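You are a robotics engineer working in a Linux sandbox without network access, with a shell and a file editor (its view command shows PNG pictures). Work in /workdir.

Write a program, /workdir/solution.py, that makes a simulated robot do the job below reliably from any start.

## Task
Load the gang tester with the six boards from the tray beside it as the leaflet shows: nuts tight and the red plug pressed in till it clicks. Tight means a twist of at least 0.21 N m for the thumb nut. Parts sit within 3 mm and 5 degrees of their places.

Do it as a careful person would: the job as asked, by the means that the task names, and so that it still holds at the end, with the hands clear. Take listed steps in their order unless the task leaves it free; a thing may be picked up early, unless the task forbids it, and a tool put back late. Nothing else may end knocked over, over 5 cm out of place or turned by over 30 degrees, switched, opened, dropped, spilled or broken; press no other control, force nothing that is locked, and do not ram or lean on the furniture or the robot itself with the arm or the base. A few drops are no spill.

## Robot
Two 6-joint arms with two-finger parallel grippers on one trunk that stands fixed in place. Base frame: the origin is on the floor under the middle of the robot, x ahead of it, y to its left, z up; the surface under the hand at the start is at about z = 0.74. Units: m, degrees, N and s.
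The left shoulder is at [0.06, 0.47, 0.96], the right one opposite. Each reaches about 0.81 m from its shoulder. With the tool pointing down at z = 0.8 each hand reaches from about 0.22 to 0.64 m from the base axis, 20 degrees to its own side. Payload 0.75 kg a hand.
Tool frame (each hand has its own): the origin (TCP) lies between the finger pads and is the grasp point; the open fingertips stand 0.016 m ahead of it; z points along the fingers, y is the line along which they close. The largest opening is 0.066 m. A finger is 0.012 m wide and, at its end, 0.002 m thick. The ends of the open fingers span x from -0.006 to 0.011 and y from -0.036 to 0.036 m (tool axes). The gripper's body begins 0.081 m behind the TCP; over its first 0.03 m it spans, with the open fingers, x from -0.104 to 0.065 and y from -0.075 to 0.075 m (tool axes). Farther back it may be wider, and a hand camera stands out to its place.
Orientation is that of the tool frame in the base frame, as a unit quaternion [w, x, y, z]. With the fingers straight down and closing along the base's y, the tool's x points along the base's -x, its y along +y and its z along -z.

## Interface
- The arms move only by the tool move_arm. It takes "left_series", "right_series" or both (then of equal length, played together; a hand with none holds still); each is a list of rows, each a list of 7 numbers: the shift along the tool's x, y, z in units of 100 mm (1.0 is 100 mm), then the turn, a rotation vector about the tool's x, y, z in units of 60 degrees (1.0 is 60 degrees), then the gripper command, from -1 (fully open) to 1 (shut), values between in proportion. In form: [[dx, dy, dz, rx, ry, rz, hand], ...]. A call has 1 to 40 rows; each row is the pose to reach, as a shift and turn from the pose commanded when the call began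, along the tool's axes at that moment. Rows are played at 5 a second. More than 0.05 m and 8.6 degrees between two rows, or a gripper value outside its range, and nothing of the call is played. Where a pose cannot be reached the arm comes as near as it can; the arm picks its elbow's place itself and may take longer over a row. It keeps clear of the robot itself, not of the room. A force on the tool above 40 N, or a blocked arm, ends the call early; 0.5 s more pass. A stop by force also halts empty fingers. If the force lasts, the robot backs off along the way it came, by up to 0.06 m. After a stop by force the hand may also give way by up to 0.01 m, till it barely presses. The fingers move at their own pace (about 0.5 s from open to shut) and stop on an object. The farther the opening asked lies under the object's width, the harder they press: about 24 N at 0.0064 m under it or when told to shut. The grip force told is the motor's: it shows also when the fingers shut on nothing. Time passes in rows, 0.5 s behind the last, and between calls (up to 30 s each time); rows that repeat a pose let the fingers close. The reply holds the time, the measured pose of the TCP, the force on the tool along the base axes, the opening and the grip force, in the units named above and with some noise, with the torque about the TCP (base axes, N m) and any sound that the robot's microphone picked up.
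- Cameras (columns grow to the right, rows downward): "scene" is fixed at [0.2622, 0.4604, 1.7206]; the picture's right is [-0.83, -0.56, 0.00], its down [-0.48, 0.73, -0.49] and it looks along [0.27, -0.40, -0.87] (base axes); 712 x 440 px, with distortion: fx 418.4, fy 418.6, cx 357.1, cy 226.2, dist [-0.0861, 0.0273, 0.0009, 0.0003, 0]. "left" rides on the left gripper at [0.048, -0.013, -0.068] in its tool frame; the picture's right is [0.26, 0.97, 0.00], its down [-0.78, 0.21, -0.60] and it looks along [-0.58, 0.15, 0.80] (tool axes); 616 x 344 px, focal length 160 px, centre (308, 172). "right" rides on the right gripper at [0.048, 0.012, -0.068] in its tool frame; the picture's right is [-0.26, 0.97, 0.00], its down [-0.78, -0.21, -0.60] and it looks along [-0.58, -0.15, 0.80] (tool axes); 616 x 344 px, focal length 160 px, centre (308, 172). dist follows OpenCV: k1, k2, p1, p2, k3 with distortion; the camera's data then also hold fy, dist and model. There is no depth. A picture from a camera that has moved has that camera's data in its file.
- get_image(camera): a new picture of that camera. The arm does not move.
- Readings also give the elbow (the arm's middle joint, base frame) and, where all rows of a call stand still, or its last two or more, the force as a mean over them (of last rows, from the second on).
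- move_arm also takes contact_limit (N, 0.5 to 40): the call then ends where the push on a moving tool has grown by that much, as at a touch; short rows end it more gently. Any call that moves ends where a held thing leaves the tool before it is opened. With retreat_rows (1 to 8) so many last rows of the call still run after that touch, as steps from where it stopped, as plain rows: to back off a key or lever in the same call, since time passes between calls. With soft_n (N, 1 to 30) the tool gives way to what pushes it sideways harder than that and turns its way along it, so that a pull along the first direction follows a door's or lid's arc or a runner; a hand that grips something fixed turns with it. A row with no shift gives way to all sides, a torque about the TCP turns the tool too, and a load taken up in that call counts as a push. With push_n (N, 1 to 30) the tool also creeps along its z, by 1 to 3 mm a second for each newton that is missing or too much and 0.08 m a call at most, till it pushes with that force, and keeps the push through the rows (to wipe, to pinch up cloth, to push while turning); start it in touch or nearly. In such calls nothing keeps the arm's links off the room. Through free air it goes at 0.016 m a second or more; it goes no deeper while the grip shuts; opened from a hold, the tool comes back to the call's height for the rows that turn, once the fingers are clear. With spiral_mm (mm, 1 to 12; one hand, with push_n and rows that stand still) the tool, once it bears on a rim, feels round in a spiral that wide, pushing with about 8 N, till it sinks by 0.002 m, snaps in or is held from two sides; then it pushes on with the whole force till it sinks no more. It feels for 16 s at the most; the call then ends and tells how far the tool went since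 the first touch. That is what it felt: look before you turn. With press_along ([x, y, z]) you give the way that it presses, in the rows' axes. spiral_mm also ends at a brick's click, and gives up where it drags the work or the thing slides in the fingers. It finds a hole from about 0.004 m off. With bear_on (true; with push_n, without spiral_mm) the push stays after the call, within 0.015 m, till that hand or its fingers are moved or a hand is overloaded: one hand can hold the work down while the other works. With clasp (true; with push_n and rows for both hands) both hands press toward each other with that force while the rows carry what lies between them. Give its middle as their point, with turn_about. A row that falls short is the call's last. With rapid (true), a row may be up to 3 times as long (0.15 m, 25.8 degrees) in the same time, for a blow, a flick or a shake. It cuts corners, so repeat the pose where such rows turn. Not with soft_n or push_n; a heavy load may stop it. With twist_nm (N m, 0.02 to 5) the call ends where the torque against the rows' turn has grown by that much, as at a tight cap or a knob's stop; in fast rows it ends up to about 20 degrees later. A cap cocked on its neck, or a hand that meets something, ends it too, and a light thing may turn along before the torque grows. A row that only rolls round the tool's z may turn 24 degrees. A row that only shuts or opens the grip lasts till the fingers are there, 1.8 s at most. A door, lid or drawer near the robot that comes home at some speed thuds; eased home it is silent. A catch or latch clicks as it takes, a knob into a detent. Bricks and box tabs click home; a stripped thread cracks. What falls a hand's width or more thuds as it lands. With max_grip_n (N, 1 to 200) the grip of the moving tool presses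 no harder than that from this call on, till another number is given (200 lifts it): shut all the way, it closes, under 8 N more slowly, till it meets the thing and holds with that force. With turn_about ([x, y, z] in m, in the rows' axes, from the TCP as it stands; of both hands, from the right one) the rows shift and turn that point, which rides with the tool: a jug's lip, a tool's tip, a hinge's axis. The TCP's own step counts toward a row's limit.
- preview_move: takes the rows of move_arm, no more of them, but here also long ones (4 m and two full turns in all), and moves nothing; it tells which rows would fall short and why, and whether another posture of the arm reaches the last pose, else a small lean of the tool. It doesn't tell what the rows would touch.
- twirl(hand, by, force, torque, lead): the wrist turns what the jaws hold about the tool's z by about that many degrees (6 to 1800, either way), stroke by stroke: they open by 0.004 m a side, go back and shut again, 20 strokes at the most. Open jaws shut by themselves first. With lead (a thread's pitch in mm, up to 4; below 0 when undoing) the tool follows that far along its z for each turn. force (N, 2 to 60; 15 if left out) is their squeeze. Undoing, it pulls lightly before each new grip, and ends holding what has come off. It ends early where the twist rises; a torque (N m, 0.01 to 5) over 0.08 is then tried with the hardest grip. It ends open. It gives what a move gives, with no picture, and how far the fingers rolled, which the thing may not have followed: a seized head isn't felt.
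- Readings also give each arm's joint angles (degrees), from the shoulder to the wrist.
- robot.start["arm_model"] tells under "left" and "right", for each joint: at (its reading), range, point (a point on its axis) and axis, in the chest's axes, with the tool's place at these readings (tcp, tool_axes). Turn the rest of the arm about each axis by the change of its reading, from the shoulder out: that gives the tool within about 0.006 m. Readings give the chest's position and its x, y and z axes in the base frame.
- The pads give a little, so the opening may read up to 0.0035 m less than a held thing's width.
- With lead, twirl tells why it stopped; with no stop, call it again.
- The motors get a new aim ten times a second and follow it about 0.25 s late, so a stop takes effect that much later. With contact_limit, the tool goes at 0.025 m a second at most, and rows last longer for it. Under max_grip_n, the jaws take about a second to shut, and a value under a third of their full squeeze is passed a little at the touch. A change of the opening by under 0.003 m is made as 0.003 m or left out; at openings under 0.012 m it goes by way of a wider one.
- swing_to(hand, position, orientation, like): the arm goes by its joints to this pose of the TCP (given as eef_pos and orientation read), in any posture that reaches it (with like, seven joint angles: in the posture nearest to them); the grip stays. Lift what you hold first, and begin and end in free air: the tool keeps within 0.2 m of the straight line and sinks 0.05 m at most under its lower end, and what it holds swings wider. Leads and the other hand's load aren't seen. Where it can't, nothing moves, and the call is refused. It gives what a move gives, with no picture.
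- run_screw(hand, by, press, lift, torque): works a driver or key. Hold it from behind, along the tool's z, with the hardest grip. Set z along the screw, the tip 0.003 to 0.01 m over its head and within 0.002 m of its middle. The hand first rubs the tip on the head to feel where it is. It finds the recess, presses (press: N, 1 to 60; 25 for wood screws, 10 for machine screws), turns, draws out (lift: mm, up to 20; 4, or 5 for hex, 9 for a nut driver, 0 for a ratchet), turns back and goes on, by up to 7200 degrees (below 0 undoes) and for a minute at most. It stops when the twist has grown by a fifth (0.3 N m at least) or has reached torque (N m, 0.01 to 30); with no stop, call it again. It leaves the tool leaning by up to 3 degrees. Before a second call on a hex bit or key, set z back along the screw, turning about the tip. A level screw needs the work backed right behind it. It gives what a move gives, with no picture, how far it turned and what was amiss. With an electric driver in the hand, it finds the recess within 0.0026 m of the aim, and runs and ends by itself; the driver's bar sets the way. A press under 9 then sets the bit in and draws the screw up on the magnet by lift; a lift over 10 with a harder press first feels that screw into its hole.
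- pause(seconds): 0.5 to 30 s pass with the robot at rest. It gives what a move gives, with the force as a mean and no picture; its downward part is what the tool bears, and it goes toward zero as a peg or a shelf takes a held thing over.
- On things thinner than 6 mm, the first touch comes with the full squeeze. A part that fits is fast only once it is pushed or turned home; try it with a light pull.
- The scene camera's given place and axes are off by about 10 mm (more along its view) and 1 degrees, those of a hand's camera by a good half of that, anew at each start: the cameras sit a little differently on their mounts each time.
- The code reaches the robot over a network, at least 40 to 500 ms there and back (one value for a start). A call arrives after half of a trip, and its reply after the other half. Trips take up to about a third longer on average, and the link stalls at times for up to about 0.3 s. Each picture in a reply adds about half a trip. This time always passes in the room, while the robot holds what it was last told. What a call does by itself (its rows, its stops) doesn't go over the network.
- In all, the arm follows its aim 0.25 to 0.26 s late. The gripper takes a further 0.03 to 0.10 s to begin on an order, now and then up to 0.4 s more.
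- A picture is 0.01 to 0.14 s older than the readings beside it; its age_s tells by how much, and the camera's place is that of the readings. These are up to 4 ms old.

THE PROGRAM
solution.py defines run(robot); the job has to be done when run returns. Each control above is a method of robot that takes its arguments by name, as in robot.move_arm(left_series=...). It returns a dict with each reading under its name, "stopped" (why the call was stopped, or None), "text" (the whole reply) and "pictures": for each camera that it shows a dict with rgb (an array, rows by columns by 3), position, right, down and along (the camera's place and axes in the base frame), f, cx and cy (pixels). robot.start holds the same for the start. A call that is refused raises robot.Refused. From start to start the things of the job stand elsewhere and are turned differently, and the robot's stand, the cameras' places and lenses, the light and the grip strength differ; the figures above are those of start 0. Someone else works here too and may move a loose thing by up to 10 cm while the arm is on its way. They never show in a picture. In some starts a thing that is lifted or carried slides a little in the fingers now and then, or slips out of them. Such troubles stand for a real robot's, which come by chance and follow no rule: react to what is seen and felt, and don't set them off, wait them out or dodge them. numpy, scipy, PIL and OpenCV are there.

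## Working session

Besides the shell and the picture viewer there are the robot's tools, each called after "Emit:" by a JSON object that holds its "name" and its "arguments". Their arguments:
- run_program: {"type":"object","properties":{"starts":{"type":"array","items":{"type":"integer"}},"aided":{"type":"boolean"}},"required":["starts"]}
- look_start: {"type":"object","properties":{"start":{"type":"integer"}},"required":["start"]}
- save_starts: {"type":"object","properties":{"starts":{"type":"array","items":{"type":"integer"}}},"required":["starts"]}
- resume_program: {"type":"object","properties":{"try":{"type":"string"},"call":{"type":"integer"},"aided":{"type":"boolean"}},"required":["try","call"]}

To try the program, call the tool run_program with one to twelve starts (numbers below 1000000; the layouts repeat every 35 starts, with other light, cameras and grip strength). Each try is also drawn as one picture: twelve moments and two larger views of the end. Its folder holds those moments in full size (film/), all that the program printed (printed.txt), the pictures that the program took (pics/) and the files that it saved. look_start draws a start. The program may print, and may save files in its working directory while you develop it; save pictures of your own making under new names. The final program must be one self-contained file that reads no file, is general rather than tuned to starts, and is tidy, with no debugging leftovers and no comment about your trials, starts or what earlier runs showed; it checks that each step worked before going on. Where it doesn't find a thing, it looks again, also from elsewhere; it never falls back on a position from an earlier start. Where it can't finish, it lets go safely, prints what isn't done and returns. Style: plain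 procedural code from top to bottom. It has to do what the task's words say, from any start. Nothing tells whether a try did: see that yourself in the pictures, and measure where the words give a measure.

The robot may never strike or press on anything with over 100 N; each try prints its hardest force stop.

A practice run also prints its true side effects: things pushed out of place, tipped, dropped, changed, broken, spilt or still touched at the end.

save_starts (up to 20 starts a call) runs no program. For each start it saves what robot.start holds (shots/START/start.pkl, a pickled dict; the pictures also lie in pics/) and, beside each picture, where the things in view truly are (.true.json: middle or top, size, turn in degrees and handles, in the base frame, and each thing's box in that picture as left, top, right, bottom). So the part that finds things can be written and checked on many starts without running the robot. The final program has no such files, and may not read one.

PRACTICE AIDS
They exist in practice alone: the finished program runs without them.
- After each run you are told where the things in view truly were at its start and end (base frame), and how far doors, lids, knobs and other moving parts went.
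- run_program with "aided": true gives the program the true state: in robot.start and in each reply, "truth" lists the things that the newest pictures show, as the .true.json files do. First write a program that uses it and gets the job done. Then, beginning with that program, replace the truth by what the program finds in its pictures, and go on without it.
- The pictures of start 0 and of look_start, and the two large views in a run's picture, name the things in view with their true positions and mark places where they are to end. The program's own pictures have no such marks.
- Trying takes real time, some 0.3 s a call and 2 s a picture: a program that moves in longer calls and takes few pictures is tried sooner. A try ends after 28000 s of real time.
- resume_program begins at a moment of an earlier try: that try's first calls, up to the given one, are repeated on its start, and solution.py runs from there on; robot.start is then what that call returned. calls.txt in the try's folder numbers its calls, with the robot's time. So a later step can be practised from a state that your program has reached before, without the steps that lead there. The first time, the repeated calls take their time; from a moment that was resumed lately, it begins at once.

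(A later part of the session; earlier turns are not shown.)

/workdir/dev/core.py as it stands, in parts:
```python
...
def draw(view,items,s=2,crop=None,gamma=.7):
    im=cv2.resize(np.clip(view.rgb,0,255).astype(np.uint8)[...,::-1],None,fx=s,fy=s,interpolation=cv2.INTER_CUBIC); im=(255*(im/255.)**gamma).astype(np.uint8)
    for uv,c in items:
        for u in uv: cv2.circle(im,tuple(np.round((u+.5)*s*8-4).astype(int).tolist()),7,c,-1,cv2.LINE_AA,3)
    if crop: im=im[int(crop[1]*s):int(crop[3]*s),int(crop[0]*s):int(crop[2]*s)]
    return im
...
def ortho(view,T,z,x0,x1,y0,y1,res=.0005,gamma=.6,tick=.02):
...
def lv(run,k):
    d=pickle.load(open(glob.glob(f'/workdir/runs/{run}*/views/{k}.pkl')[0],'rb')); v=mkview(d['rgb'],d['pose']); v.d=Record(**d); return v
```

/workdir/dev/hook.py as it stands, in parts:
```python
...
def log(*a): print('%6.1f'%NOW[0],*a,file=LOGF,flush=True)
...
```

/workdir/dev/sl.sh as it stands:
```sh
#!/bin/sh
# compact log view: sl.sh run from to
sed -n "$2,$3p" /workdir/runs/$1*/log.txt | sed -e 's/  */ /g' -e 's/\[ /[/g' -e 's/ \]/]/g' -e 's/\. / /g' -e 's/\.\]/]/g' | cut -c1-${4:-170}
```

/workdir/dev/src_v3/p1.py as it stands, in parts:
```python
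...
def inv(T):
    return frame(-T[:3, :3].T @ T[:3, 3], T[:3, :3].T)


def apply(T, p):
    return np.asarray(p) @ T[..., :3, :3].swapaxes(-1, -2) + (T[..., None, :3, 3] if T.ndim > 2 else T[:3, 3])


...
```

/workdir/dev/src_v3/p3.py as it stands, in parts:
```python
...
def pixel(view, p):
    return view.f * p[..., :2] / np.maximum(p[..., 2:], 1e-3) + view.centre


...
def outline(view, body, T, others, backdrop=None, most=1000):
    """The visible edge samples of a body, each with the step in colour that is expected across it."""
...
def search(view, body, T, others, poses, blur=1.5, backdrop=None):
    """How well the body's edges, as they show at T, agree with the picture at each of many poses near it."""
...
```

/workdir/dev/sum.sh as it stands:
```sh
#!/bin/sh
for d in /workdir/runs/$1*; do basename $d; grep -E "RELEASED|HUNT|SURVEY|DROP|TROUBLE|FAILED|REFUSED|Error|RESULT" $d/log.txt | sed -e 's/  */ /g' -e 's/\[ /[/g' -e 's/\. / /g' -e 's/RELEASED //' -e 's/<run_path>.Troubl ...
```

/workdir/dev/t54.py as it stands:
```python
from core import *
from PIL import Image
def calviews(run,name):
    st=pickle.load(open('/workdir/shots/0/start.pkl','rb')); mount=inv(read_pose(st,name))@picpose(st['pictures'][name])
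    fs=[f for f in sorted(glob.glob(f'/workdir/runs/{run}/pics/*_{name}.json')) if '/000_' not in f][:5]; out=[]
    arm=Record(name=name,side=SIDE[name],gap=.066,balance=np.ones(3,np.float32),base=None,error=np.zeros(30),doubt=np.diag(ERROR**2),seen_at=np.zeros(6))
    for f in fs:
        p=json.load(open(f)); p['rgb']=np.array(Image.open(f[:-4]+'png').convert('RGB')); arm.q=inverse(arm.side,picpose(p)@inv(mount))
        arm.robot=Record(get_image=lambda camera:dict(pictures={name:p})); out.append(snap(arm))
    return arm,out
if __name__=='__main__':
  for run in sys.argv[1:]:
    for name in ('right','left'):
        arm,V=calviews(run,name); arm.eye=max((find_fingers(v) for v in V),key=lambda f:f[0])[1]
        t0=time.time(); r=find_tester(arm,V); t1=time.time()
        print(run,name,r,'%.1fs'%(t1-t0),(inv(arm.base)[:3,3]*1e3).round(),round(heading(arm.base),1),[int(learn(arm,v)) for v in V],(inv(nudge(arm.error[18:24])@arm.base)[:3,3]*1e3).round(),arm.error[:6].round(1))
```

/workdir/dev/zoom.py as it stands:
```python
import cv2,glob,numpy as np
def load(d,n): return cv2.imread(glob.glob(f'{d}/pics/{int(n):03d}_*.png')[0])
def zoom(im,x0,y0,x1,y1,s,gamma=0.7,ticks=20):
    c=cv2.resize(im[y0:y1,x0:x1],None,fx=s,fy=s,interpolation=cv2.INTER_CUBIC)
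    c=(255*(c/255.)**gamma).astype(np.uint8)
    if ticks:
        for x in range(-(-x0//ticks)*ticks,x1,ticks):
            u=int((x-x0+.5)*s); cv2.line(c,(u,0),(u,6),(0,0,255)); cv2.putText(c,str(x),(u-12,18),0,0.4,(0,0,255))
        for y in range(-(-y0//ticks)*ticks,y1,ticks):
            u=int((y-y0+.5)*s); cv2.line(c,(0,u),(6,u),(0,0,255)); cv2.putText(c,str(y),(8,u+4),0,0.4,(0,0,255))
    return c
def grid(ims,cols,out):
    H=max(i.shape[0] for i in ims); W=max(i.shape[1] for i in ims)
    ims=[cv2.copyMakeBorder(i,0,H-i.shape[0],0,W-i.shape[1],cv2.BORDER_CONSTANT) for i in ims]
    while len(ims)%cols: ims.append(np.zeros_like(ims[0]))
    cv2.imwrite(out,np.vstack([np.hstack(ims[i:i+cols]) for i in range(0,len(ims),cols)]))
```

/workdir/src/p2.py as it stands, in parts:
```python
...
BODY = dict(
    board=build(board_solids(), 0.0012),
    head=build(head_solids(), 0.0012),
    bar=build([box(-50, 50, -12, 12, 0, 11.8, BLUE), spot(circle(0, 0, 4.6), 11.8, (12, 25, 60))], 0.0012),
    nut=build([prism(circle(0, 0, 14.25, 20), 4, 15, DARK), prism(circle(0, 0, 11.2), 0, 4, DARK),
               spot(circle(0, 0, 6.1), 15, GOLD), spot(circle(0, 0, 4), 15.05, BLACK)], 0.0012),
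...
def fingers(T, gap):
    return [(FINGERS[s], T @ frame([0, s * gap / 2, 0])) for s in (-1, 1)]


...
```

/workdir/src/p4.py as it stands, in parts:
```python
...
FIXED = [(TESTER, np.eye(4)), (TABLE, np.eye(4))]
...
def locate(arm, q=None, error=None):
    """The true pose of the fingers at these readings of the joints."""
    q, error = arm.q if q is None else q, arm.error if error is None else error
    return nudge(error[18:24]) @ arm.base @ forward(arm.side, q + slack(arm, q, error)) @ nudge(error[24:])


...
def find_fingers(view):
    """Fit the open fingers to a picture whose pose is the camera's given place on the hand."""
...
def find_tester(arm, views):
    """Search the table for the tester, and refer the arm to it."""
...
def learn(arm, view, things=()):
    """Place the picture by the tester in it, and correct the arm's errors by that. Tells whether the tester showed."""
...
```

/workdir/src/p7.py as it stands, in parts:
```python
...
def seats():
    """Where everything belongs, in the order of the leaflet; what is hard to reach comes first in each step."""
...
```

Emit:
{"name": "run_program", "arguments": {"starts": [5,8,11,16], "aided": true}}

```text
start 5: the program ran to its end; ended at 2199 s after 1006 calls; force stops 0; side effects: none; picture: runs/026_start5/film.png
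truly, at the start (base frame, m): untested board middle [0.529, 0.38, 0.777], turned -89.0 degrees; probe head middle [0.352, -0.21, 0.751], turned -58.0 degrees; untested board middle [0.531, 0.306, 0.777], turned -89.0 degrees; probe head middle [0.433, -0.316, 0.751], turned -62.0 degrees; untested board middle [0.532, 0.232, 0.777], turned -89.0 degrees; probe head middle [0.456, -0.409, 0.751], turned -70.0 degrees; untested board middle [0.425, 0.378, 0.777], turned -89.0 degrees; probe head middle [0.532, -0.258, 0.751], turned -76.0 degrees; untested board middle [0.427, 0.304, 0.777], turned -89.0 degrees; probe head middle [0.513, -0.33, 0.751], turned -89.0 degrees; untested board middle [0.428, 0.23, 0.777], turned -89.0 degrees; probe head middle [0.536, -0.419, 0.751], turned -91.0 degrees; clamp bar middle [0.651, -0.26, 0.746], turned -99.0 degrees; clamp bar middle [0.68, -0.317, 0.746], turned -78.0 degrees; clamp bar middle [0.72, -0.378, 0.746], turned -99.0 degrees; thumb nut middle [0.58, -0.323, 0.747], turned -81.0 degrees
truly, at the end (base frame, m): untested board middle [0.491, -0.113, 0.797], turned 90.0 degrees; probe head middle [0.591, 0.053, 0.809], turned -88.0 degrees; untested board middle [0.624, -0.03, 0.797], turned -90.0 degrees; probe head middle [0.526, -0.03, 0.809], turned 90.0 degrees; untested board middle [0.625, 0.052, 0.797], turned -90.0 degrees; probe head middle [0.591, -0.112, 0.809], turned -90.0 degrees; untested board middle [0.491, 0.053, 0.797], turned 90.0 degrees; probe head middle [0.526, -0.112, 0.809], turned 90.0 degrees; untested board middle [0.491, -0.031, 0.797], turned 90.0 degrees; probe head middle [0.591, -0.03, 0.808], turned -90.0 degrees; untested board middle [0.623, -0.113, 0.797], turned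 -90.0 degrees; probe head middle [0.525, 0.051, 0.808], turned 91.0 degrees; clamp bar middle [0.558, 0.053, 0.822], turned -89.0 degrees; clamp bar middle [0.558, -0.112, 0.822], turned -90.0 degrees; clamp bar middle [0.558, -0.03, 0.822], turned -90.0 degrees; thumb nut middle [0.58, -0.323, 0.747], turned -81.0 degrees
a nut does not show on its stud
a nut does not show on its stud
a nut does not show on its stud
a nut does not get tight
not done: the nut at x = 0.000, y = 0.082 of the tester
not done: the nut at x = 0.000, y = -0.082 of the tester
not done: the plug at x = -0.060, y = -0.149 of the tester

start 8: the program ran to its end; ended at 2314 s after 1123 calls; force stops 0; side effects: none; picture: runs/026_start8/film.png
truly, at the start (base frame, m): untested board middle [0.594, 0.403, 0.777], turned -87.0 degrees; probe head middle [0.39, -0.235, 0.751], turned -117.0 degrees; untested board middle [0.598, 0.329, 0.777], turned -87.0 degrees; probe head middle [0.415, -0.321, 0.751], turned -103.0 degrees; untested board middle [0.602, 0.256, 0.777], turned -87.0 degrees; probe head middle [0.4, -0.395, 0.751], turned -104.0 degrees; untested board middle [0.49, 0.397, 0.777], turned -87.0 degrees; probe head middle [0.541, -0.272, 0.751], turned -71.0 degrees; untested board middle [0.494, 0.323, 0.777], turned -87.0 degrees; probe head middle [0.529, -0.35, 0.751], turned -108.0 degrees; untested board middle [0.498, 0.25, 0.777], turned -87.0 degrees; probe head middle [0.539, -0.432, 0.751], turned -85.0 degrees; clamp bar middle [0.64, -0.269, 0.746], turned -98.0 degrees; clamp bar middle [0.653, -0.332, 0.746], turned -92.0 degrees; clamp bar middle [0.651, -0.377, 0.746], turned -92.0 degrees; thumb nut middle [0.634, -0.446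, 0.747], turned -92.0 degrees
truly, at the end (base frame, m): untested board middle [0.625, 0.052, 0.797], turned -90.0 degrees; probe head middle [0.591, -0.03, 0.808], turned -89.0 degrees; untested board middle [0.492, -0.03, 0.797], turned 90.0 degrees; probe head middle [0.525, 0.051, 0.808], turned 92.0 degrees; untested board middle [0.623, -0.113, 0.797], turned -90.0 degrees; probe head middle [0.525, -0.031, 0.809], turned 92.0 degrees; untested board middle [0.491, 0.052, 0.797], turned 90.0 degrees; probe head middle [0.591, -0.112, 0.809], turned -90.0 degrees; untested board middle [0.624, -0.03, 0.797], turned -90.0 degrees; probe head middle [0.591, 0.053, 0.809], turned -88.0 degrees; untested board middle [0.493, -0.111, 0.797], turned 90.0 degrees; probe head middle [0.525, -0.112, 0.809], turned 90.0 degrees; clamp bar middle [0.558, -0.111, 0.822], turned -90.0 degrees; clamp bar middle [0.559, 0.052, 0.822], turned 93.0 degrees; clamp bar middle [0.557, -0.031, 0.822], turned -88.0 degrees; thumb nut middle [0.558, 0.052, 0.835], turned -33.0 degrees
a nut is not where it was
no nut could be seated
not done: the nut at x = 0.000, y = -0.082 of the tester
not done: the plug at x = -0.060, y = -0.149 of the tester

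start 11: the program ran to its end; ended at 1561 s after 753 calls; force stops 0; side effects: none; picture: runs/026_start11/film.png
truly, at the start (base frame, m): untested board middle [0.617, 0.353, 0.777], turned -100.0 degrees; probe head middle [0.335, -0.233, 0.751], turned -108.0 degrees; untested board middle [0.604, 0.28, 0.777], turned -100.0 degrees; probe head middle [0.474, -0.294, 0.751], turned -100.0 degrees; untested board middle [0.59, 0.208, 0.777], turned -100.0 degrees; probe head middle [0.357, -0.435, 0.751], turned -74.0 degrees; untested board middle [0.515, 0.371, 0.777], turned -100.0 degrees; probe head middle [0.554, -0.283, 0.751], turned -103.0 degrees; untested board middle [0.501, 0.299, 0.777], turned -100.0 degrees; probe head middle [0.438, -0.377, 0.751], turned -108.0 degrees; untested board middle [0.488, 0.226, 0.777], turned -100.0 degrees; probe head middle [0.521, -0.373, 0.751], turned -105.0 degrees; clamp bar middle [0.655, -0.245, 0.746], turned -90.0 degrees; clamp bar middle [0.653, -0.297, 0.746], turned -81.0 degrees; clamp bar middle [0.705, -0.372, 0.746], turned -84.0 degrees; thumb nut middle [0.596, -0.445, 0.747], turned -101.0 degrees
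truly, at the end (base frame, m): untested board middle [0.624, -0.113, 0.797], turned -90.0 degrees; probe head middle [0.591, 0.052, 0.809], turned -90.0 degrees; untested board middle [0.492, 0.052, 0.797], turned 90.0 degrees; probe head middle [0.591, -0.112, 0.809], turned -90.0 degrees; untested board middle [0.492, -0.112, 0.797], turned 90.0 degrees; probe head middle [0.526, 0.052, 0.809], turned 90.0 degrees; untested board middle [0.491, -0.031, 0.797], turned 90.0 degrees; probe head middle [0.525, -0.112, 0.809], turned 90.0 degrees; untested board middle [0.624, -0.03, 0.797], turned -89.0 degrees; probe head middle [0.591, -0.03, 0.809], turned -90.0 degrees; untested board middle [0.624, 0.053, 0.797], turned -90.0 degrees; probe head middle [0.525, -0.031, 0.809], turned 91.0 degrees; clamp bar middle [0.559, 0.052, 0.822], turned 90.0 degrees; clamp bar middle [0.558, -0.03, 0.822], turned -88.0 degrees; clamp bar middle [0.559, -0.112, 0.822], turned -90.0 degrees; thumb nut middle [0.558, -0.03, 0.835], turned 18.0 degrees
a bar is not where it was
a nut does not show on its stud
a nut does not show on its stud
a nut does not show on its stud
a nut does not get tight
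not done: the nut at x = 0.000, y = 0.000 of the tester
not done: the nut at x = 0.000, y = 0.082 of the tester
not done: the nut at x = 0.000, y = -0.082 of the tester
not done: the plug at x = -0.060, y = -0.149 of the tester

start 16: the program ran to its end; ended at 2851 s after 1407 calls; force stops 1, the hardest at 40 N; side effects: none; picture: runs/026_start16/film.png
truly, at the start (base frame, m): untested board middle [0.617, 0.392, 0.777], turned -95.0 degrees; probe head middle [0.456, -0.278, 0.751], turned -55.0 degrees; untested board middle [0.61, 0.319, 0.777], turned -95.0 degrees; probe head middle [0.366, -0.28, 0.751], turned -84.0 degrees; untested board middle [0.604, 0.245, 0.777], turned -95.0 degrees; probe head middle [0.431, -0.409, 0.751], turned -88.0 degrees; untested board middle [0.514, 0.402, 0.777], turned -95.0 degrees; probe head middle [0.535, -0.253, 0.751], turned -96.0 degrees; untested board middle [0.507, 0.328, 0.777], turned -95.0 degrees; probe head middle [0.535, -0.339, 0.751], turned -85.0 degrees; untested board middle [0.5, 0.255, 0.777], turned -95.0 degrees; probe head middle [0.543, -0.407, 0.751], turned -87.0 degrees; clamp bar middle [0.644, -0.271, 0.746], turned -85.0 degrees; clamp bar middle [0.653, -0.32, 0.746], turned -90.0 degrees; clamp bar middle [0.714, -0.37, 0.746], turned -87.0 degrees; thumb nut middle [0.617, -0.382, 0.747], turned -86.0 degrees
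truly, at the end (base frame, m): untested board middle [0.624, 0.052, 0.797], turned -90.0 degrees; probe head middle [0.525, 0.052, 0.808], turned 90.0 degrees; untested board middle [0.492, -0.03, 0.797], turned 90.0 degrees; probe head middle [0.591, 0.052, 0.809], turned -90.0 degrees; untested board middle [0.491, -0.112, 0.797], turned 90.0 degrees; probe head middle [0.525, -0.031, 0.808], turned 91.0 degrees; untested board middle [0.624, -0.113, 0.797], turned -90.0 degrees; probe head middle [0.525, -0.113, 0.809], turned 91.0 degrees; untested board middle [0.624, -0.03, 0.797], turned -90.0 degrees; probe head middle [0.591, -0.03, 0.809], turned -90.0 degrees; untested board middle [0.492, 0.052, 0.797], turned 90.0 degrees; probe head middle [0.591, -0.112, 0.809], turned -90.0 degrees; clamp bar middle [0.557, -0.031, 0.822], turned -89.0 degrees; clamp bar middle [0.559, 0.052, 0.822], turned 91.0 degrees; clamp bar middle [0.558, -0.113, 0.822], turned -89.0 degrees; thumb nut middle [0.558, 0.052, 0.835], turned -142.0 degrees
a head is not where it was
stopped in row 7 (right hand): the force on the tool passed its limit at 40 N (the readings are from after the stop); the commanded pose is now the measured one
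a plug is not where it was
a plug is not where it was
done: boards, heads and bars seated, nuts tight, plug clicked in
```

```bash
cd /workdir; for s in 5 8 11 16; do echo == $s; grep -E "PLAN (nut|plug)|RELEASED (nut|plug)|gauge|RESULT|TROUBLE|HUNT|SURVEY" runs/026_start$s/log.txt | sed -e 's/  */ /g' -e 's/\[ /[/g' -e 's/\. / /g' -e 's/<run_path>.Trouble: //' -e 's/TRUE.*//' | cut -c1-100 | awk '/gauge/{printf "%s>%s ",$3,$5; g=1; next} /HUNT.*\[\] cpu/{printf "h "; g=1; next} {if(g)print ""; g=0; print}' | head -32; done
```

```text
== 5
1235.3 PLAN nut r c2.4 p-30 from [51 -394 1 99.] to [0 0 96 -160.] call 564 cpu 1.4
1269.6 RELEASED nut 0.94/131 [0.3 -0.3 1.1 0.3 -0.1 -0.6] up 1.1 
95.5>95.1 93.2>93.1 91.3>91.3 89.4>89.7 88.2>87.6 88.2>87.8 88.2>87.7 88.2>87.7 
1589.4 RESULT tighten right True 87.7
1589.4 PLAN nut r c3.4 p-45 from [129 -479 0 126.] to [0 82 96 -120.] call 731 cpu 1.5
1635.2 RELEASED nut 0.95/127 [-0 -0 1.4 -0.1 -0.1 -0.2] up 1.4 
95.5>95.9 93.7>93.6 91.5>91.7 89.5>89.6 88.2>88.2 88.2>88.2 88.2>88.2 88.2>88.1 
2113.3 TROUBLE a nut does not show on its stud
88.2>88.1 88.2>88.0 
2150.3 TROUBLE a nut does not show on its stud
88.2>88.2 88.2>88.1 
2185.1 TROUBLE a nut does not show on its stud
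== 8
1059.1 PLAN nut r c2.4 p-30 from [94 -479 1 105.] to [0 0 96 -120.] call 545 cpu 1.2
1091.7 RELEASED nut 0.91/125 [0.2 0 1 0 -0 -0.2] up 1.0 
95.5>95.9 94.1>93.1 91.2>91.0 89.2>89.1 88.2>87.6 88.2>87.4 88.2>87.5 88.2>87.5 
1370.2 RESULT tighten right True 87.5
1370.2 PLAN nut r c3.7 p-45 from [76 -417 -1 119.] to [0 82 96 -140.] call 712 cpu 1.6
1399.9 RELEASED nut 0.87/129 [0 -0.1 0.6 0.3 -0.1 -0.5] up 0.7 
95.5>95.9 93.5>93.4 91.0>91.1 88.7>88.9 88.2>88.3 88.2>88.3 88.2>88.3 88.2>88.3 
1694.3 RESULT tighten left True 88.3
1694.3 PLAN nut None call 870 cpu 6.6
1694.3 SURVEY nut
1762.4 PLAN nut None call 902 cpu 4.5
1762.4 SURVEY nut
1827.2 PLAN nut None call 934 cpu 4.3
1827.2 SURVEY nut
1889.6 PLAN nut None call 966 cpu 6.7
1889.6 SURVEY nut
1955.5 PLAN nut None call 998 cpu 8.0
1955.5 SURVEY nut
2031.0 PLAN nut None call 1030 cpu 7.8
2031.0 SURVEY nut
2104.6 PLAN nut None call 1062 cpu 8.1
2104.6 SURVEY nut
2180.4 PLAN nut None call 1094 cpu 7.4
2180.4 SURVEY nut
2206.9 HUNT v273 nut [([-43.0, -56.0, 98.0, 82.0, -12.0, 16.0], 'tilt 82', '
2206.9 PLAN nut r c1.7 p-15 from [-43 -56 98 80.] to [0 -82 96 -160.] call 1103 cpu 1.4
2226.5 TROUBLE a nut is not where it was
h 
2236.9 SURVEY nut
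2273.1 PLAN nut None call 1112 cpu 7.7
2273.1 SURVEY nut
2285.0 PLAN nut None call 1115 cpu 7.8
== 11
 384.9 SURVEY board
1079.2 TROUBLE a bar is not where it was
1197.5 PLAN nut r c2.8 p-27 from [39 -416 -1 81.] to [0 0 96 -120.] call 576 cpu 1.3
1230.9 RELEASED nut 0.96/131 [0.2 0.3 0.8 -0.2 0.1 0.1] up 0.9 
95.5>95.1 93.1>93.0 91.0>91.4 89.4>89.7 88.2>88.1 
1527.6 TROUBLE a nut does not show on its stud
1538.9 TROUBLE a nut does not show on its stud
1550.0 TROUBLE a nut does not show on its stud
== 16
 741.9 TROUBLE a head is not where it was
1103.0 PLAN nut r c2.1 p-27 from [118 -430 1 127.] to [0 0 96 -160.] call 562 cpu 1.4
1137.2 RELEASED nut 0.95/131 [0.4 0.1 0.2 0.2 0.4 0.1] up 0.3 
95.5>95.3 93.2>93.0 90.9>90.8 88.7>88.7 88.2>87.6 88.2>87.2 
1418.0 TROUBLE stopped in row 7 (right hand): the force on the tool passed its limit at 40 N (the re
87.2>85.6 88.2>87.6 88.2>87.6 88.2>87.6 88.2>87.2 88.2>87.8 88.2>87.6 88.2>87.7 88.2>87.6 88.2>87.7 
1754.8 RESULT tighten right True 87.7
1754.8 PLAN nut r c3.1 p45 flip from [59 -354 0 78.] to [0 82 96 60.] call 885 cpu 1.3
1784.0 RELEASED nut 0.90/134 [-0.1 -0.1 1.3 0.2 -0.3 -0.6] up 1.4 
95.5>96.0 93.8>93.8 91.6>91.6 89.4>89.4 88.2>88.3 88.2>88.6 88.5>88.4 
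2061.1 RESULT tighten left True 88.4
2061.1 PLAN nut r c2.1 p-12 from [-21 -460 -1 -2.] to [0 -82 96 -120.] call 1039 cpu 1.7
2100.7 RELEASED nut 0.79/142 [0 0.1 0.1 -0.4 -0.5 -0.4] up 0.2 
95.5>95.2 92.7>92.5 90.0>90.1 88.2>87.7 88.2>87.6 88.2>87.6 88.2>87.7 88.2>87.5 
2597.1 RESULT tighten right False 88.2
88.2>87.6 88.2>87.7 88.2>87.7 88.2>87.7 88.2>87.6 88.2>87.5 88.2>87.5 88.2>87.7 88.2>87.5 88.2>87.8 
2771.8 RESULT tighten right True 87.8
2771.8 PLAN plug r c1.1 p-3 from [-129 -459 -1 -17.] to [-60 -149 46 0.] call 1364 cpu 0.5
2801.7 RESULT press True snap F [7.1 4.5 15.8]
2805.5 RELEASED plug 0.77/147 [-3.7 0.2 5.3 -2.5 2.4 -0.3] up 6.4 
2805.5 PLAN plug r c1.1 p-3 from [-64 -149 51 -0.] to [-60 -149 46 0.] call 1389 cpu 0.6
2811.4 TROUBLE a plug is not where it was
2814.8 HUNT v252 plug [([-64.0, -146.0, 55.0, 3.0, 3.0, -3.0], 'tilt 5', '')] cpu 8.6
2814.8 PLAN plug r c1.1 p-3 from [-64 -146 55 -3.] to [-60 -149 46 0.] call 1397 cpu 0.5
2829.7 TROUBLE a plug is not where it was
2833.0 HUNT v255 plug [([-62.0, -151.0, 52.0, 2.0, 8.0, 178.0], 'tilt 5', '')] cpu 9.9
```

```bash
cd /workdir; cat > dev/tw.py <<'E'
import sys,re
for r in sys.argv[1:]:
    print('==',r)
    for l in open(f'/workdir/runs/{r}/log.txt'):
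        if 'swing' in l:
            m=re.search(r'swing (\S+) gap (\S+) Tz (\S+) F \[(.*?)\]',l); F=[float(x) for x in m[4].split()]
            first=m[1].split('>')[0]
            if float(m[2])>33: print('\n open',m[1],m[3],end=':'); f0=first
            elif first==f0: print(' %d'%round(100*float(m[3])),end='')
        elif 'gauge' in l: print(' [%s]'%l.split()[4],end='')
        elif 'TROUBLE' in l or 'RESULT t' in l: print(' !',l.split()[-3:],end='')
    print()
E
python dev/tw.py 026_start5 026_start8 026_start11 026_start16; n=$(grep -n "force on the tool" runs/026_start16/log.txt | head -1 | cut -d: -f1); dev/sl.sh 026_start16 $((n-12)) $((n-1))
```

```text
== 026_start5
 [95.1]
 open 85>40 -0.01: -3 -1 0 4 -3 -4 [93.1] 0 -1 2 -2 1 -1 [91.3] -1 2 4 1 1 -4 [89.7] -3 2 7 -3 2 -3 [87.6] 49 [87.8] 48 [87.7] 48 [87.7] ! ['right', 'True', '87.7'] [95.9]
 open 12>-39 0.00: 3 3 -2 1 -2 -3 [93.6] -2 3 4 0 -2 -1 [91.7] 2 -4 1 5 1 0 [89.6] 0 1 2 4 -2 -5 [88.2] -4 -9 -4 -5 -12 -7 [88.2] -3 -2 -14 -11 -7 -14 [88.2] 48 [88.1] 47 ! ['on', 'its', 'stud'] [88.1]
 open 12>-39 -0.01: 53 [88.0] 50 ! ['on', 'its', 'stud'] [88.2]
 open 12>-39 0.01: 46 [88.1] 39 ! ['on', 'its', 'stud']
== 026_start8
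 [95.9]
 open 85>41 -0.02: 2 2 2 3 4 3 [93.1] 1 1 0 -1 2 -1 [91.0] 5 -1 0 -3 1 0 [89.1] -1 2 2 -1 4 0 [87.6] 44 [87.4] 41 [87.5] 45 [87.5] ! ['right', 'True', '87.5'] [95.9]
 open 16>-41 0.01: 2 1 3 -2 2 3 [93.4] -2 -2 0 -1 2 -6 [91.1] -2 -3 0 -2 -1 -6 [88.9] -2 17 26 [88.3] 29 [88.3] 11 37 [88.3] 28 [88.3] ! ['left', 'True', '88.3'] ! ['where', 'it', 'was']
== 026_start11
 ! ['where', 'it', 'was'] [95.1]
 open 87>40 -0.01: -7 -4 -2 -5 -7 0 [93.0] 1 0 0 1 -1 1 [91.4] 1 -3 1 2 2 -6 [89.7] -5 1 0 -3 0 -4 [88.1] 24 ! ['on', 'its', 'stud'] ! ['on', 'its', 'stud'] ! ['on', 'its', 'stud']
== 026_start16
 ! ['where', 'it', 'was'] [95.3]
 open 91>41 -0.03: -4 2 4 3 0 -1 [93.0] 1 1 0 2 3 1 [90.8] -2 1 -1 5 -1 0 [88.7] 1 2 0 2 44 [87.6] 50 [87.2] 10 ! ['the', 'measured', 'one'] [85.6]
 open 91>41 0.00: 14 6 0 -1 -8 -4 [87.6] -21 -3 -18 -10 -10 -5 [87.6] -4 -18 -7 -1 -7 2 [87.6] -6 9 43 [87.2] -14 6 -31 [87.8] 40 [87.6] -21 49 [87.7] 5 51 [87.6] 50 [87.7] ! ['right', 'True', '87.7'] [96.0]
 open 14>-39 0.00: -3 0 0 0 -1 0 [93.8] 1 2 2 -2 7 5 [91.6] 2 1 -1 -1 -2 -1 [89.4] -2 1 11 66 [88.3] 62 [88.6] 62 [88.4] ! ['left', 'True', '88.4'] [95.2]
 open 95>35 -0.02: 1 -3 -1 2 0 2 [92.5] 2 1 -2 1 1 0 [90.1] -5 4 -1 -4 3 2 [87.7] -4 -9 5 12 8 2 [87.6] 15 12 8 -10 13 15 [87.6] 8 15 13 12 18 -11 [87.7] 20 [87.5] -22 17 17 ! ['right', 'False', '88.2'] [87.6]
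 open 95>35 0.01: 19 20 21 25 [87.7] 14 20 [87.7] 19 26 [87.7] 25 [87.6] 15 11 23 [87.5] 29 [87.5] 23 [87.7] 65 [87.5] 29 [87.8] ! ['right', 'True', '87.8'] ! ['where', 'it', 'was'] ! ['where', 'it', 'was']
1398.0 fingers 0 ->28.8 moved [0.7 -0 -0.1] F [-7.1 -3.6 0.3]
1400.2 swing 91>41 gap 26.9 Tz 0.44 F [4.2 3.2 -0.2] err [-0.8 1.1 1]
1401.2 fingers 40 ->39.8 moved [0.1 0.8 0.6] F [9.2 8.7 -2.1]
1403.4 look 186 call 711 True [-0 -0 -0.4]
1403.4 gauge 88.2 -> 87.6 TRUE far
1405.3 fingers 0 ->26.9 moved [0.6 0 -0.1] F [5.2 1.8 2.6]
1407.5 swing 91>41 gap 26.9 Tz 0.50 F [5.8 4.8 -1.9] err [-0.7 1.2 1.8]
1408.7 fingers 40 ->39.8 moved [-0.7 1 0.1] F [8.1 6.9 -2.7]
1411.2 look 187 call 716 True [-0.1 0.1 0.2]
1411.2 gauge 88.2 -> 87.2 TRUE far
1413.0 fingers 0 ->27.1 moved [0.1 0.1 0.1] F [-9.9 -4.4 1]
1415.2 swing 91>41 gap 26.6 Tz 0.10 F [-4.4 -2.8 4.9] err [-3.4 -1 1.7]
```

```bash
cd /workdir; n=$(grep -n "PLAN plug" runs/026_start16/log.txt | head -1 | cut -d: -f1); dev/sl.sh 026_start16 $n $((n+22)) 150; cat > dev/t53.py <<'E'
from core import *
ims=[]
S=seats()[-1][1]
for run,k in (('026_start16',249),('026_start16',250),('026_start16',251)):
    v=lv(run,k); d=v.d; c=pixel(v,apply(inv(v.pose),S[:3,3]+[0,0,.025])); x,y=c.astype(int)
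    ims.append(draw(v,[(outline(v,BODY['plug'],S,FIXED+fingers(d.T,d.gap)).uv,(255,255,0))],4,(x-60,y-55,x+60,y+55),.6))
cv2.imwrite('v/n.png',np.hstack(ims))
A,things,_=pickle.load(open('/workdir/runs/026_start8/state_17.pkl','rb')); arms=[Record(**a) for a in A]
print([(t.kind,(t.pose[:3,3]*1e3).round()) for t in things if t.state=='loose'])
E
python dev/t53.py
```

```text
2771.8 PLAN plug r c1.1 p-3 from [-129 -459 -1 -17] to [-60 -149 46 0] call 1364 cpu 0.5
2777.9 travel r [-126 -460 69] err [-1 -0.8 -0.6 -0.2 0.2 -0.1] q [-4 22 112 2 49 12] cpu 0.2
2777.9 look 242 call 1367 False [0 0 0]
2777.9 update board0 head0 bar0 nut0 plug1 new [] gone [] cpu 0.4
2779.8 slide r by [-0.5 -0.1 -23.7] err [-0.5 -0.1 -0.3 0 0.3 0.3] F [0.5 -0.6 1.9]
2779.8 look 243 call 1369 False [0 0 0]
2781.7 slide r by [0.1 0.4 -13] err [-0.4 -0.2 -0.7 -0 0.3 0.1] F [0.5 0.4 2.4]
2782.9 fingers 0 ->20.9 moved [0.3 -0 -0.4] F [1.8 0.2 1.6]
2784.5 load v244 - 0.84/112 slip [0.1 0.4 0.1] off [-71.9 -311.6 -14.4 -0.2 0.2 -13.7] up -14.3 Fz -5 
2788.9 travel r [-57 -149 114] err [-1.3 0.5 -0.2 -0.1 0 0] q [33 43 64 2 75 32] cpu 0.1
2788.9 load v245 + 0.71/112 slip [0.1 0.1 -0] off [0.1 0.2 39.3 0 -0.2 -0.2] up 39.3 Fz -0 
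2791.3 slide r by [0 -0.2 -20.3] err [-0.5 -0.2 1.1 -0.1 -0.1 0.2] F [0.7 0.6 2.4]
2791.3 load v246 + 0.63/114 slip [-0.1 0.2 0.1] off [-0.6 -0.2 20.2 -0 -0 -0.1] up 20.2 Fz 2 
2794.2 load v247 + 0.77/81 slip [0 0.2 -0.1] off [0.4 -0.4 7.6 0.2 -0.3 0] up 7.7 Fz 7 
2797.8 load v248 + 0.75/77 slip [0 0.1 -0.1] off [0.6 -0.3 5.4 0 -0.3 0.2] up 5.5 Fz -2 
2801.7 KEYS [('heard', 'snap')]
2801.7 TEXT move_arm | right joints allow a turn about the tool's z of: [140.0, -200.0] heard: snap stops so far: 1, the hardest at 40 N
2801.7 RESULT press True snap F [7.1 4.5 15.8]
2803.9 fingers 33 ->32.9 moved [0 -0.2 0.1] F [1.9 1.2 -2]
2805.5 look 249 call 1389 True [0.1 -0.3 -0.3]
2805.5 RELEASED plug 0.77/147 [-3.7 0.2 5.3 -2.5 2.4 -0.3] up 6.4 
2805.5 PLAN plug r c1.1 p-3 from [-64 -149 51 -0] to [-60 -149 46 0] call 1389 cpu 0.6
2808.8 travel r [-60 -149 121] err [-2.3 -3.4 -8.5 -0.4 0.7 -0.3] q [33 42 65 2 76 32] cpu 0.0
[('nut', array([ 183., -330.,   -1.]))]
```

View /workdir/v/n.png

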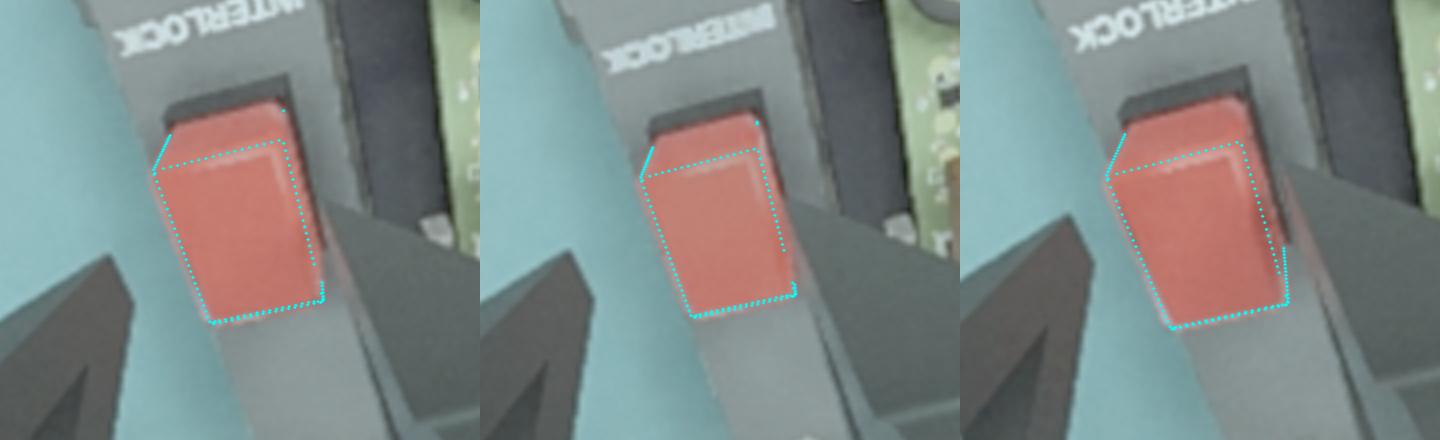

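```bash
cd /workdir; ls runs/026_start8/film | tr '\n' ' '; grep -m1 "^ *[0-9.]* \[(" runs/026_start8/log.txt | tr -d "'" | sed 's/\.0//g' | grep -o "(\(nut\|plug\|bar\)[^)]*)" | tr '\n' ' '; grep -n "gone \[[^]]" runs/026_start8/log.txt | cut -c1-140 | head -5;  python - <<'E'
import cv2,glob
a=cv2.imread('/workdir/shots/8/pics/000_scene.png'); fs=sorted(glob.glob('/workdir/runs/026_start8/film/*')); b=cv2.imread(fs[-1]); print(b.shape,fs[-1])
cv2.imwrite('/workdir/v/n.png',cv2.resize(a[20:260,200:560],None,fx=3,fy=3,interpolation=cv2.INTER_CUBIC))
E
```

```text
00_0s.png 01_71s.png 02_164s.png 03_243s.png 04_380s.png 05_531s.png 06_817s.png 07_1123s.png 08_1381s.png 09_1618s.png 10_2000s.png 11_2314s.png (bar, [82, -242, -1, 172]) (nut, [180, -328, -2, -1]) (bar, [95, -302, -0, -2]) (bar, [92, -345, -0, -2]) (nut, [92, -476, -1, 2]) (nut, [76, -417, -1, 4]) (plug, [-90, -498, -1, 171]) 357: 871.0   update board0 head1 bar3 nut3 plug0  new [] gone ['plug'] cpu 0.8
971:2206.9   update board0 head0 bar0 nut0 plug1  new [] gone ['nut'] cpu 3.4
976:2226.5   update board0 head0 bar0 nut0 plug1  new [] gone ['nut'] cpu 7.3
(400, 640, 3) /workdir/runs/026_start8/film/11_2314s.png
```

View /workdir/v/n.png

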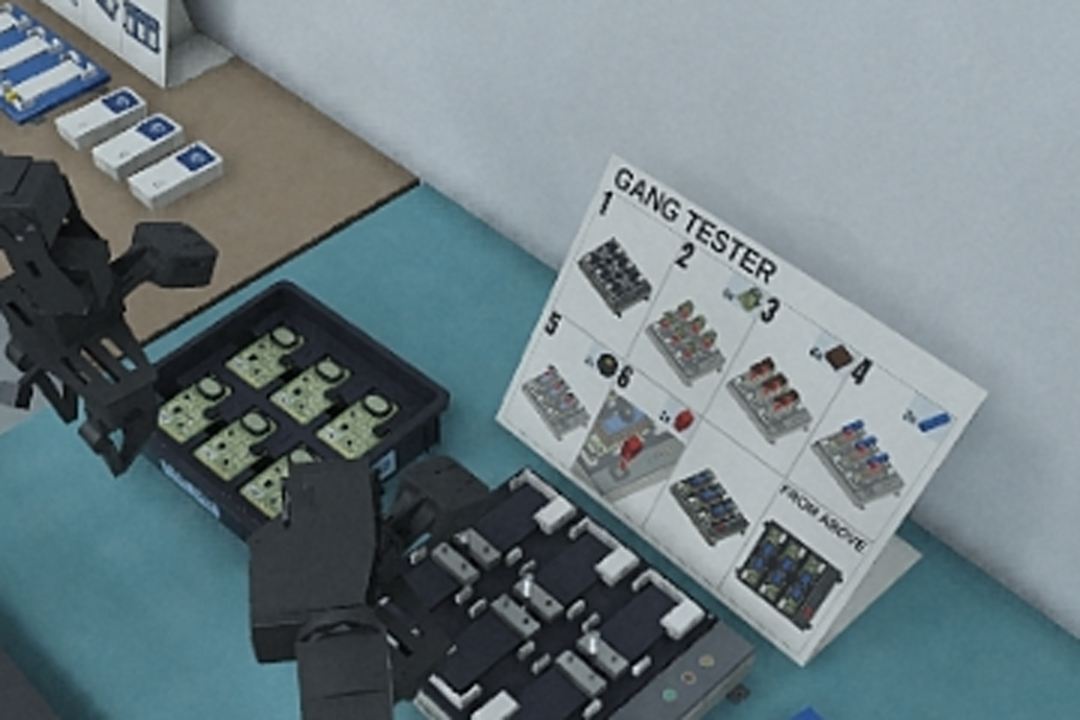

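```bash
cd /workdir; cat > dev/t55.py <<'E'
from t54 import *
def calib(run,name):
    f=f'/workdir/dev/cal_{run}_{name}.pkl'
    if os.path.exists(f): return pickle.load(open(f,'rb'))
    arm,V=calviews(run,name); arm.eye=max((find_fingers(v) for v in V),key=lambda f:f[0])[1]; find_tester(arm,V)
    for v in V: learn(arm,v)
    for v in V: T=locate(arm,v.q); v.pose,v.hand,v.slopes=T@arm.eye,fingers(T,v.gap),{}; v.hand=[]; v.T=T
    pickle.dump(V,open(f,'wb')); return V
RUNS='025_start0 026_start5 025_start7 026_start8 026_start11 026_start16 017_start2 017_start9 017_start13 015_start4'.split()
if __name__=='__main__':
    ims=[]
    for run in RUNS[:6]:
        V=calib(run,'right'); o=ortho(V[0],np.eye(4),0,.05,.35,-.5,.35,.0013,.8,.05); ims.append(o)
    cv2.imwrite('../v/n.png',np.vstack([np.hstack(ims[i:i+2]) for i in (0,2,4)]+[np.hstack([cv2.resize(draw(calib('026_start8',n)[0],[],1),(ims[0].shape[1],365)) for n in ('left','right')])]))
E
cd dev; python t55.py
```

```text
(no output)
```

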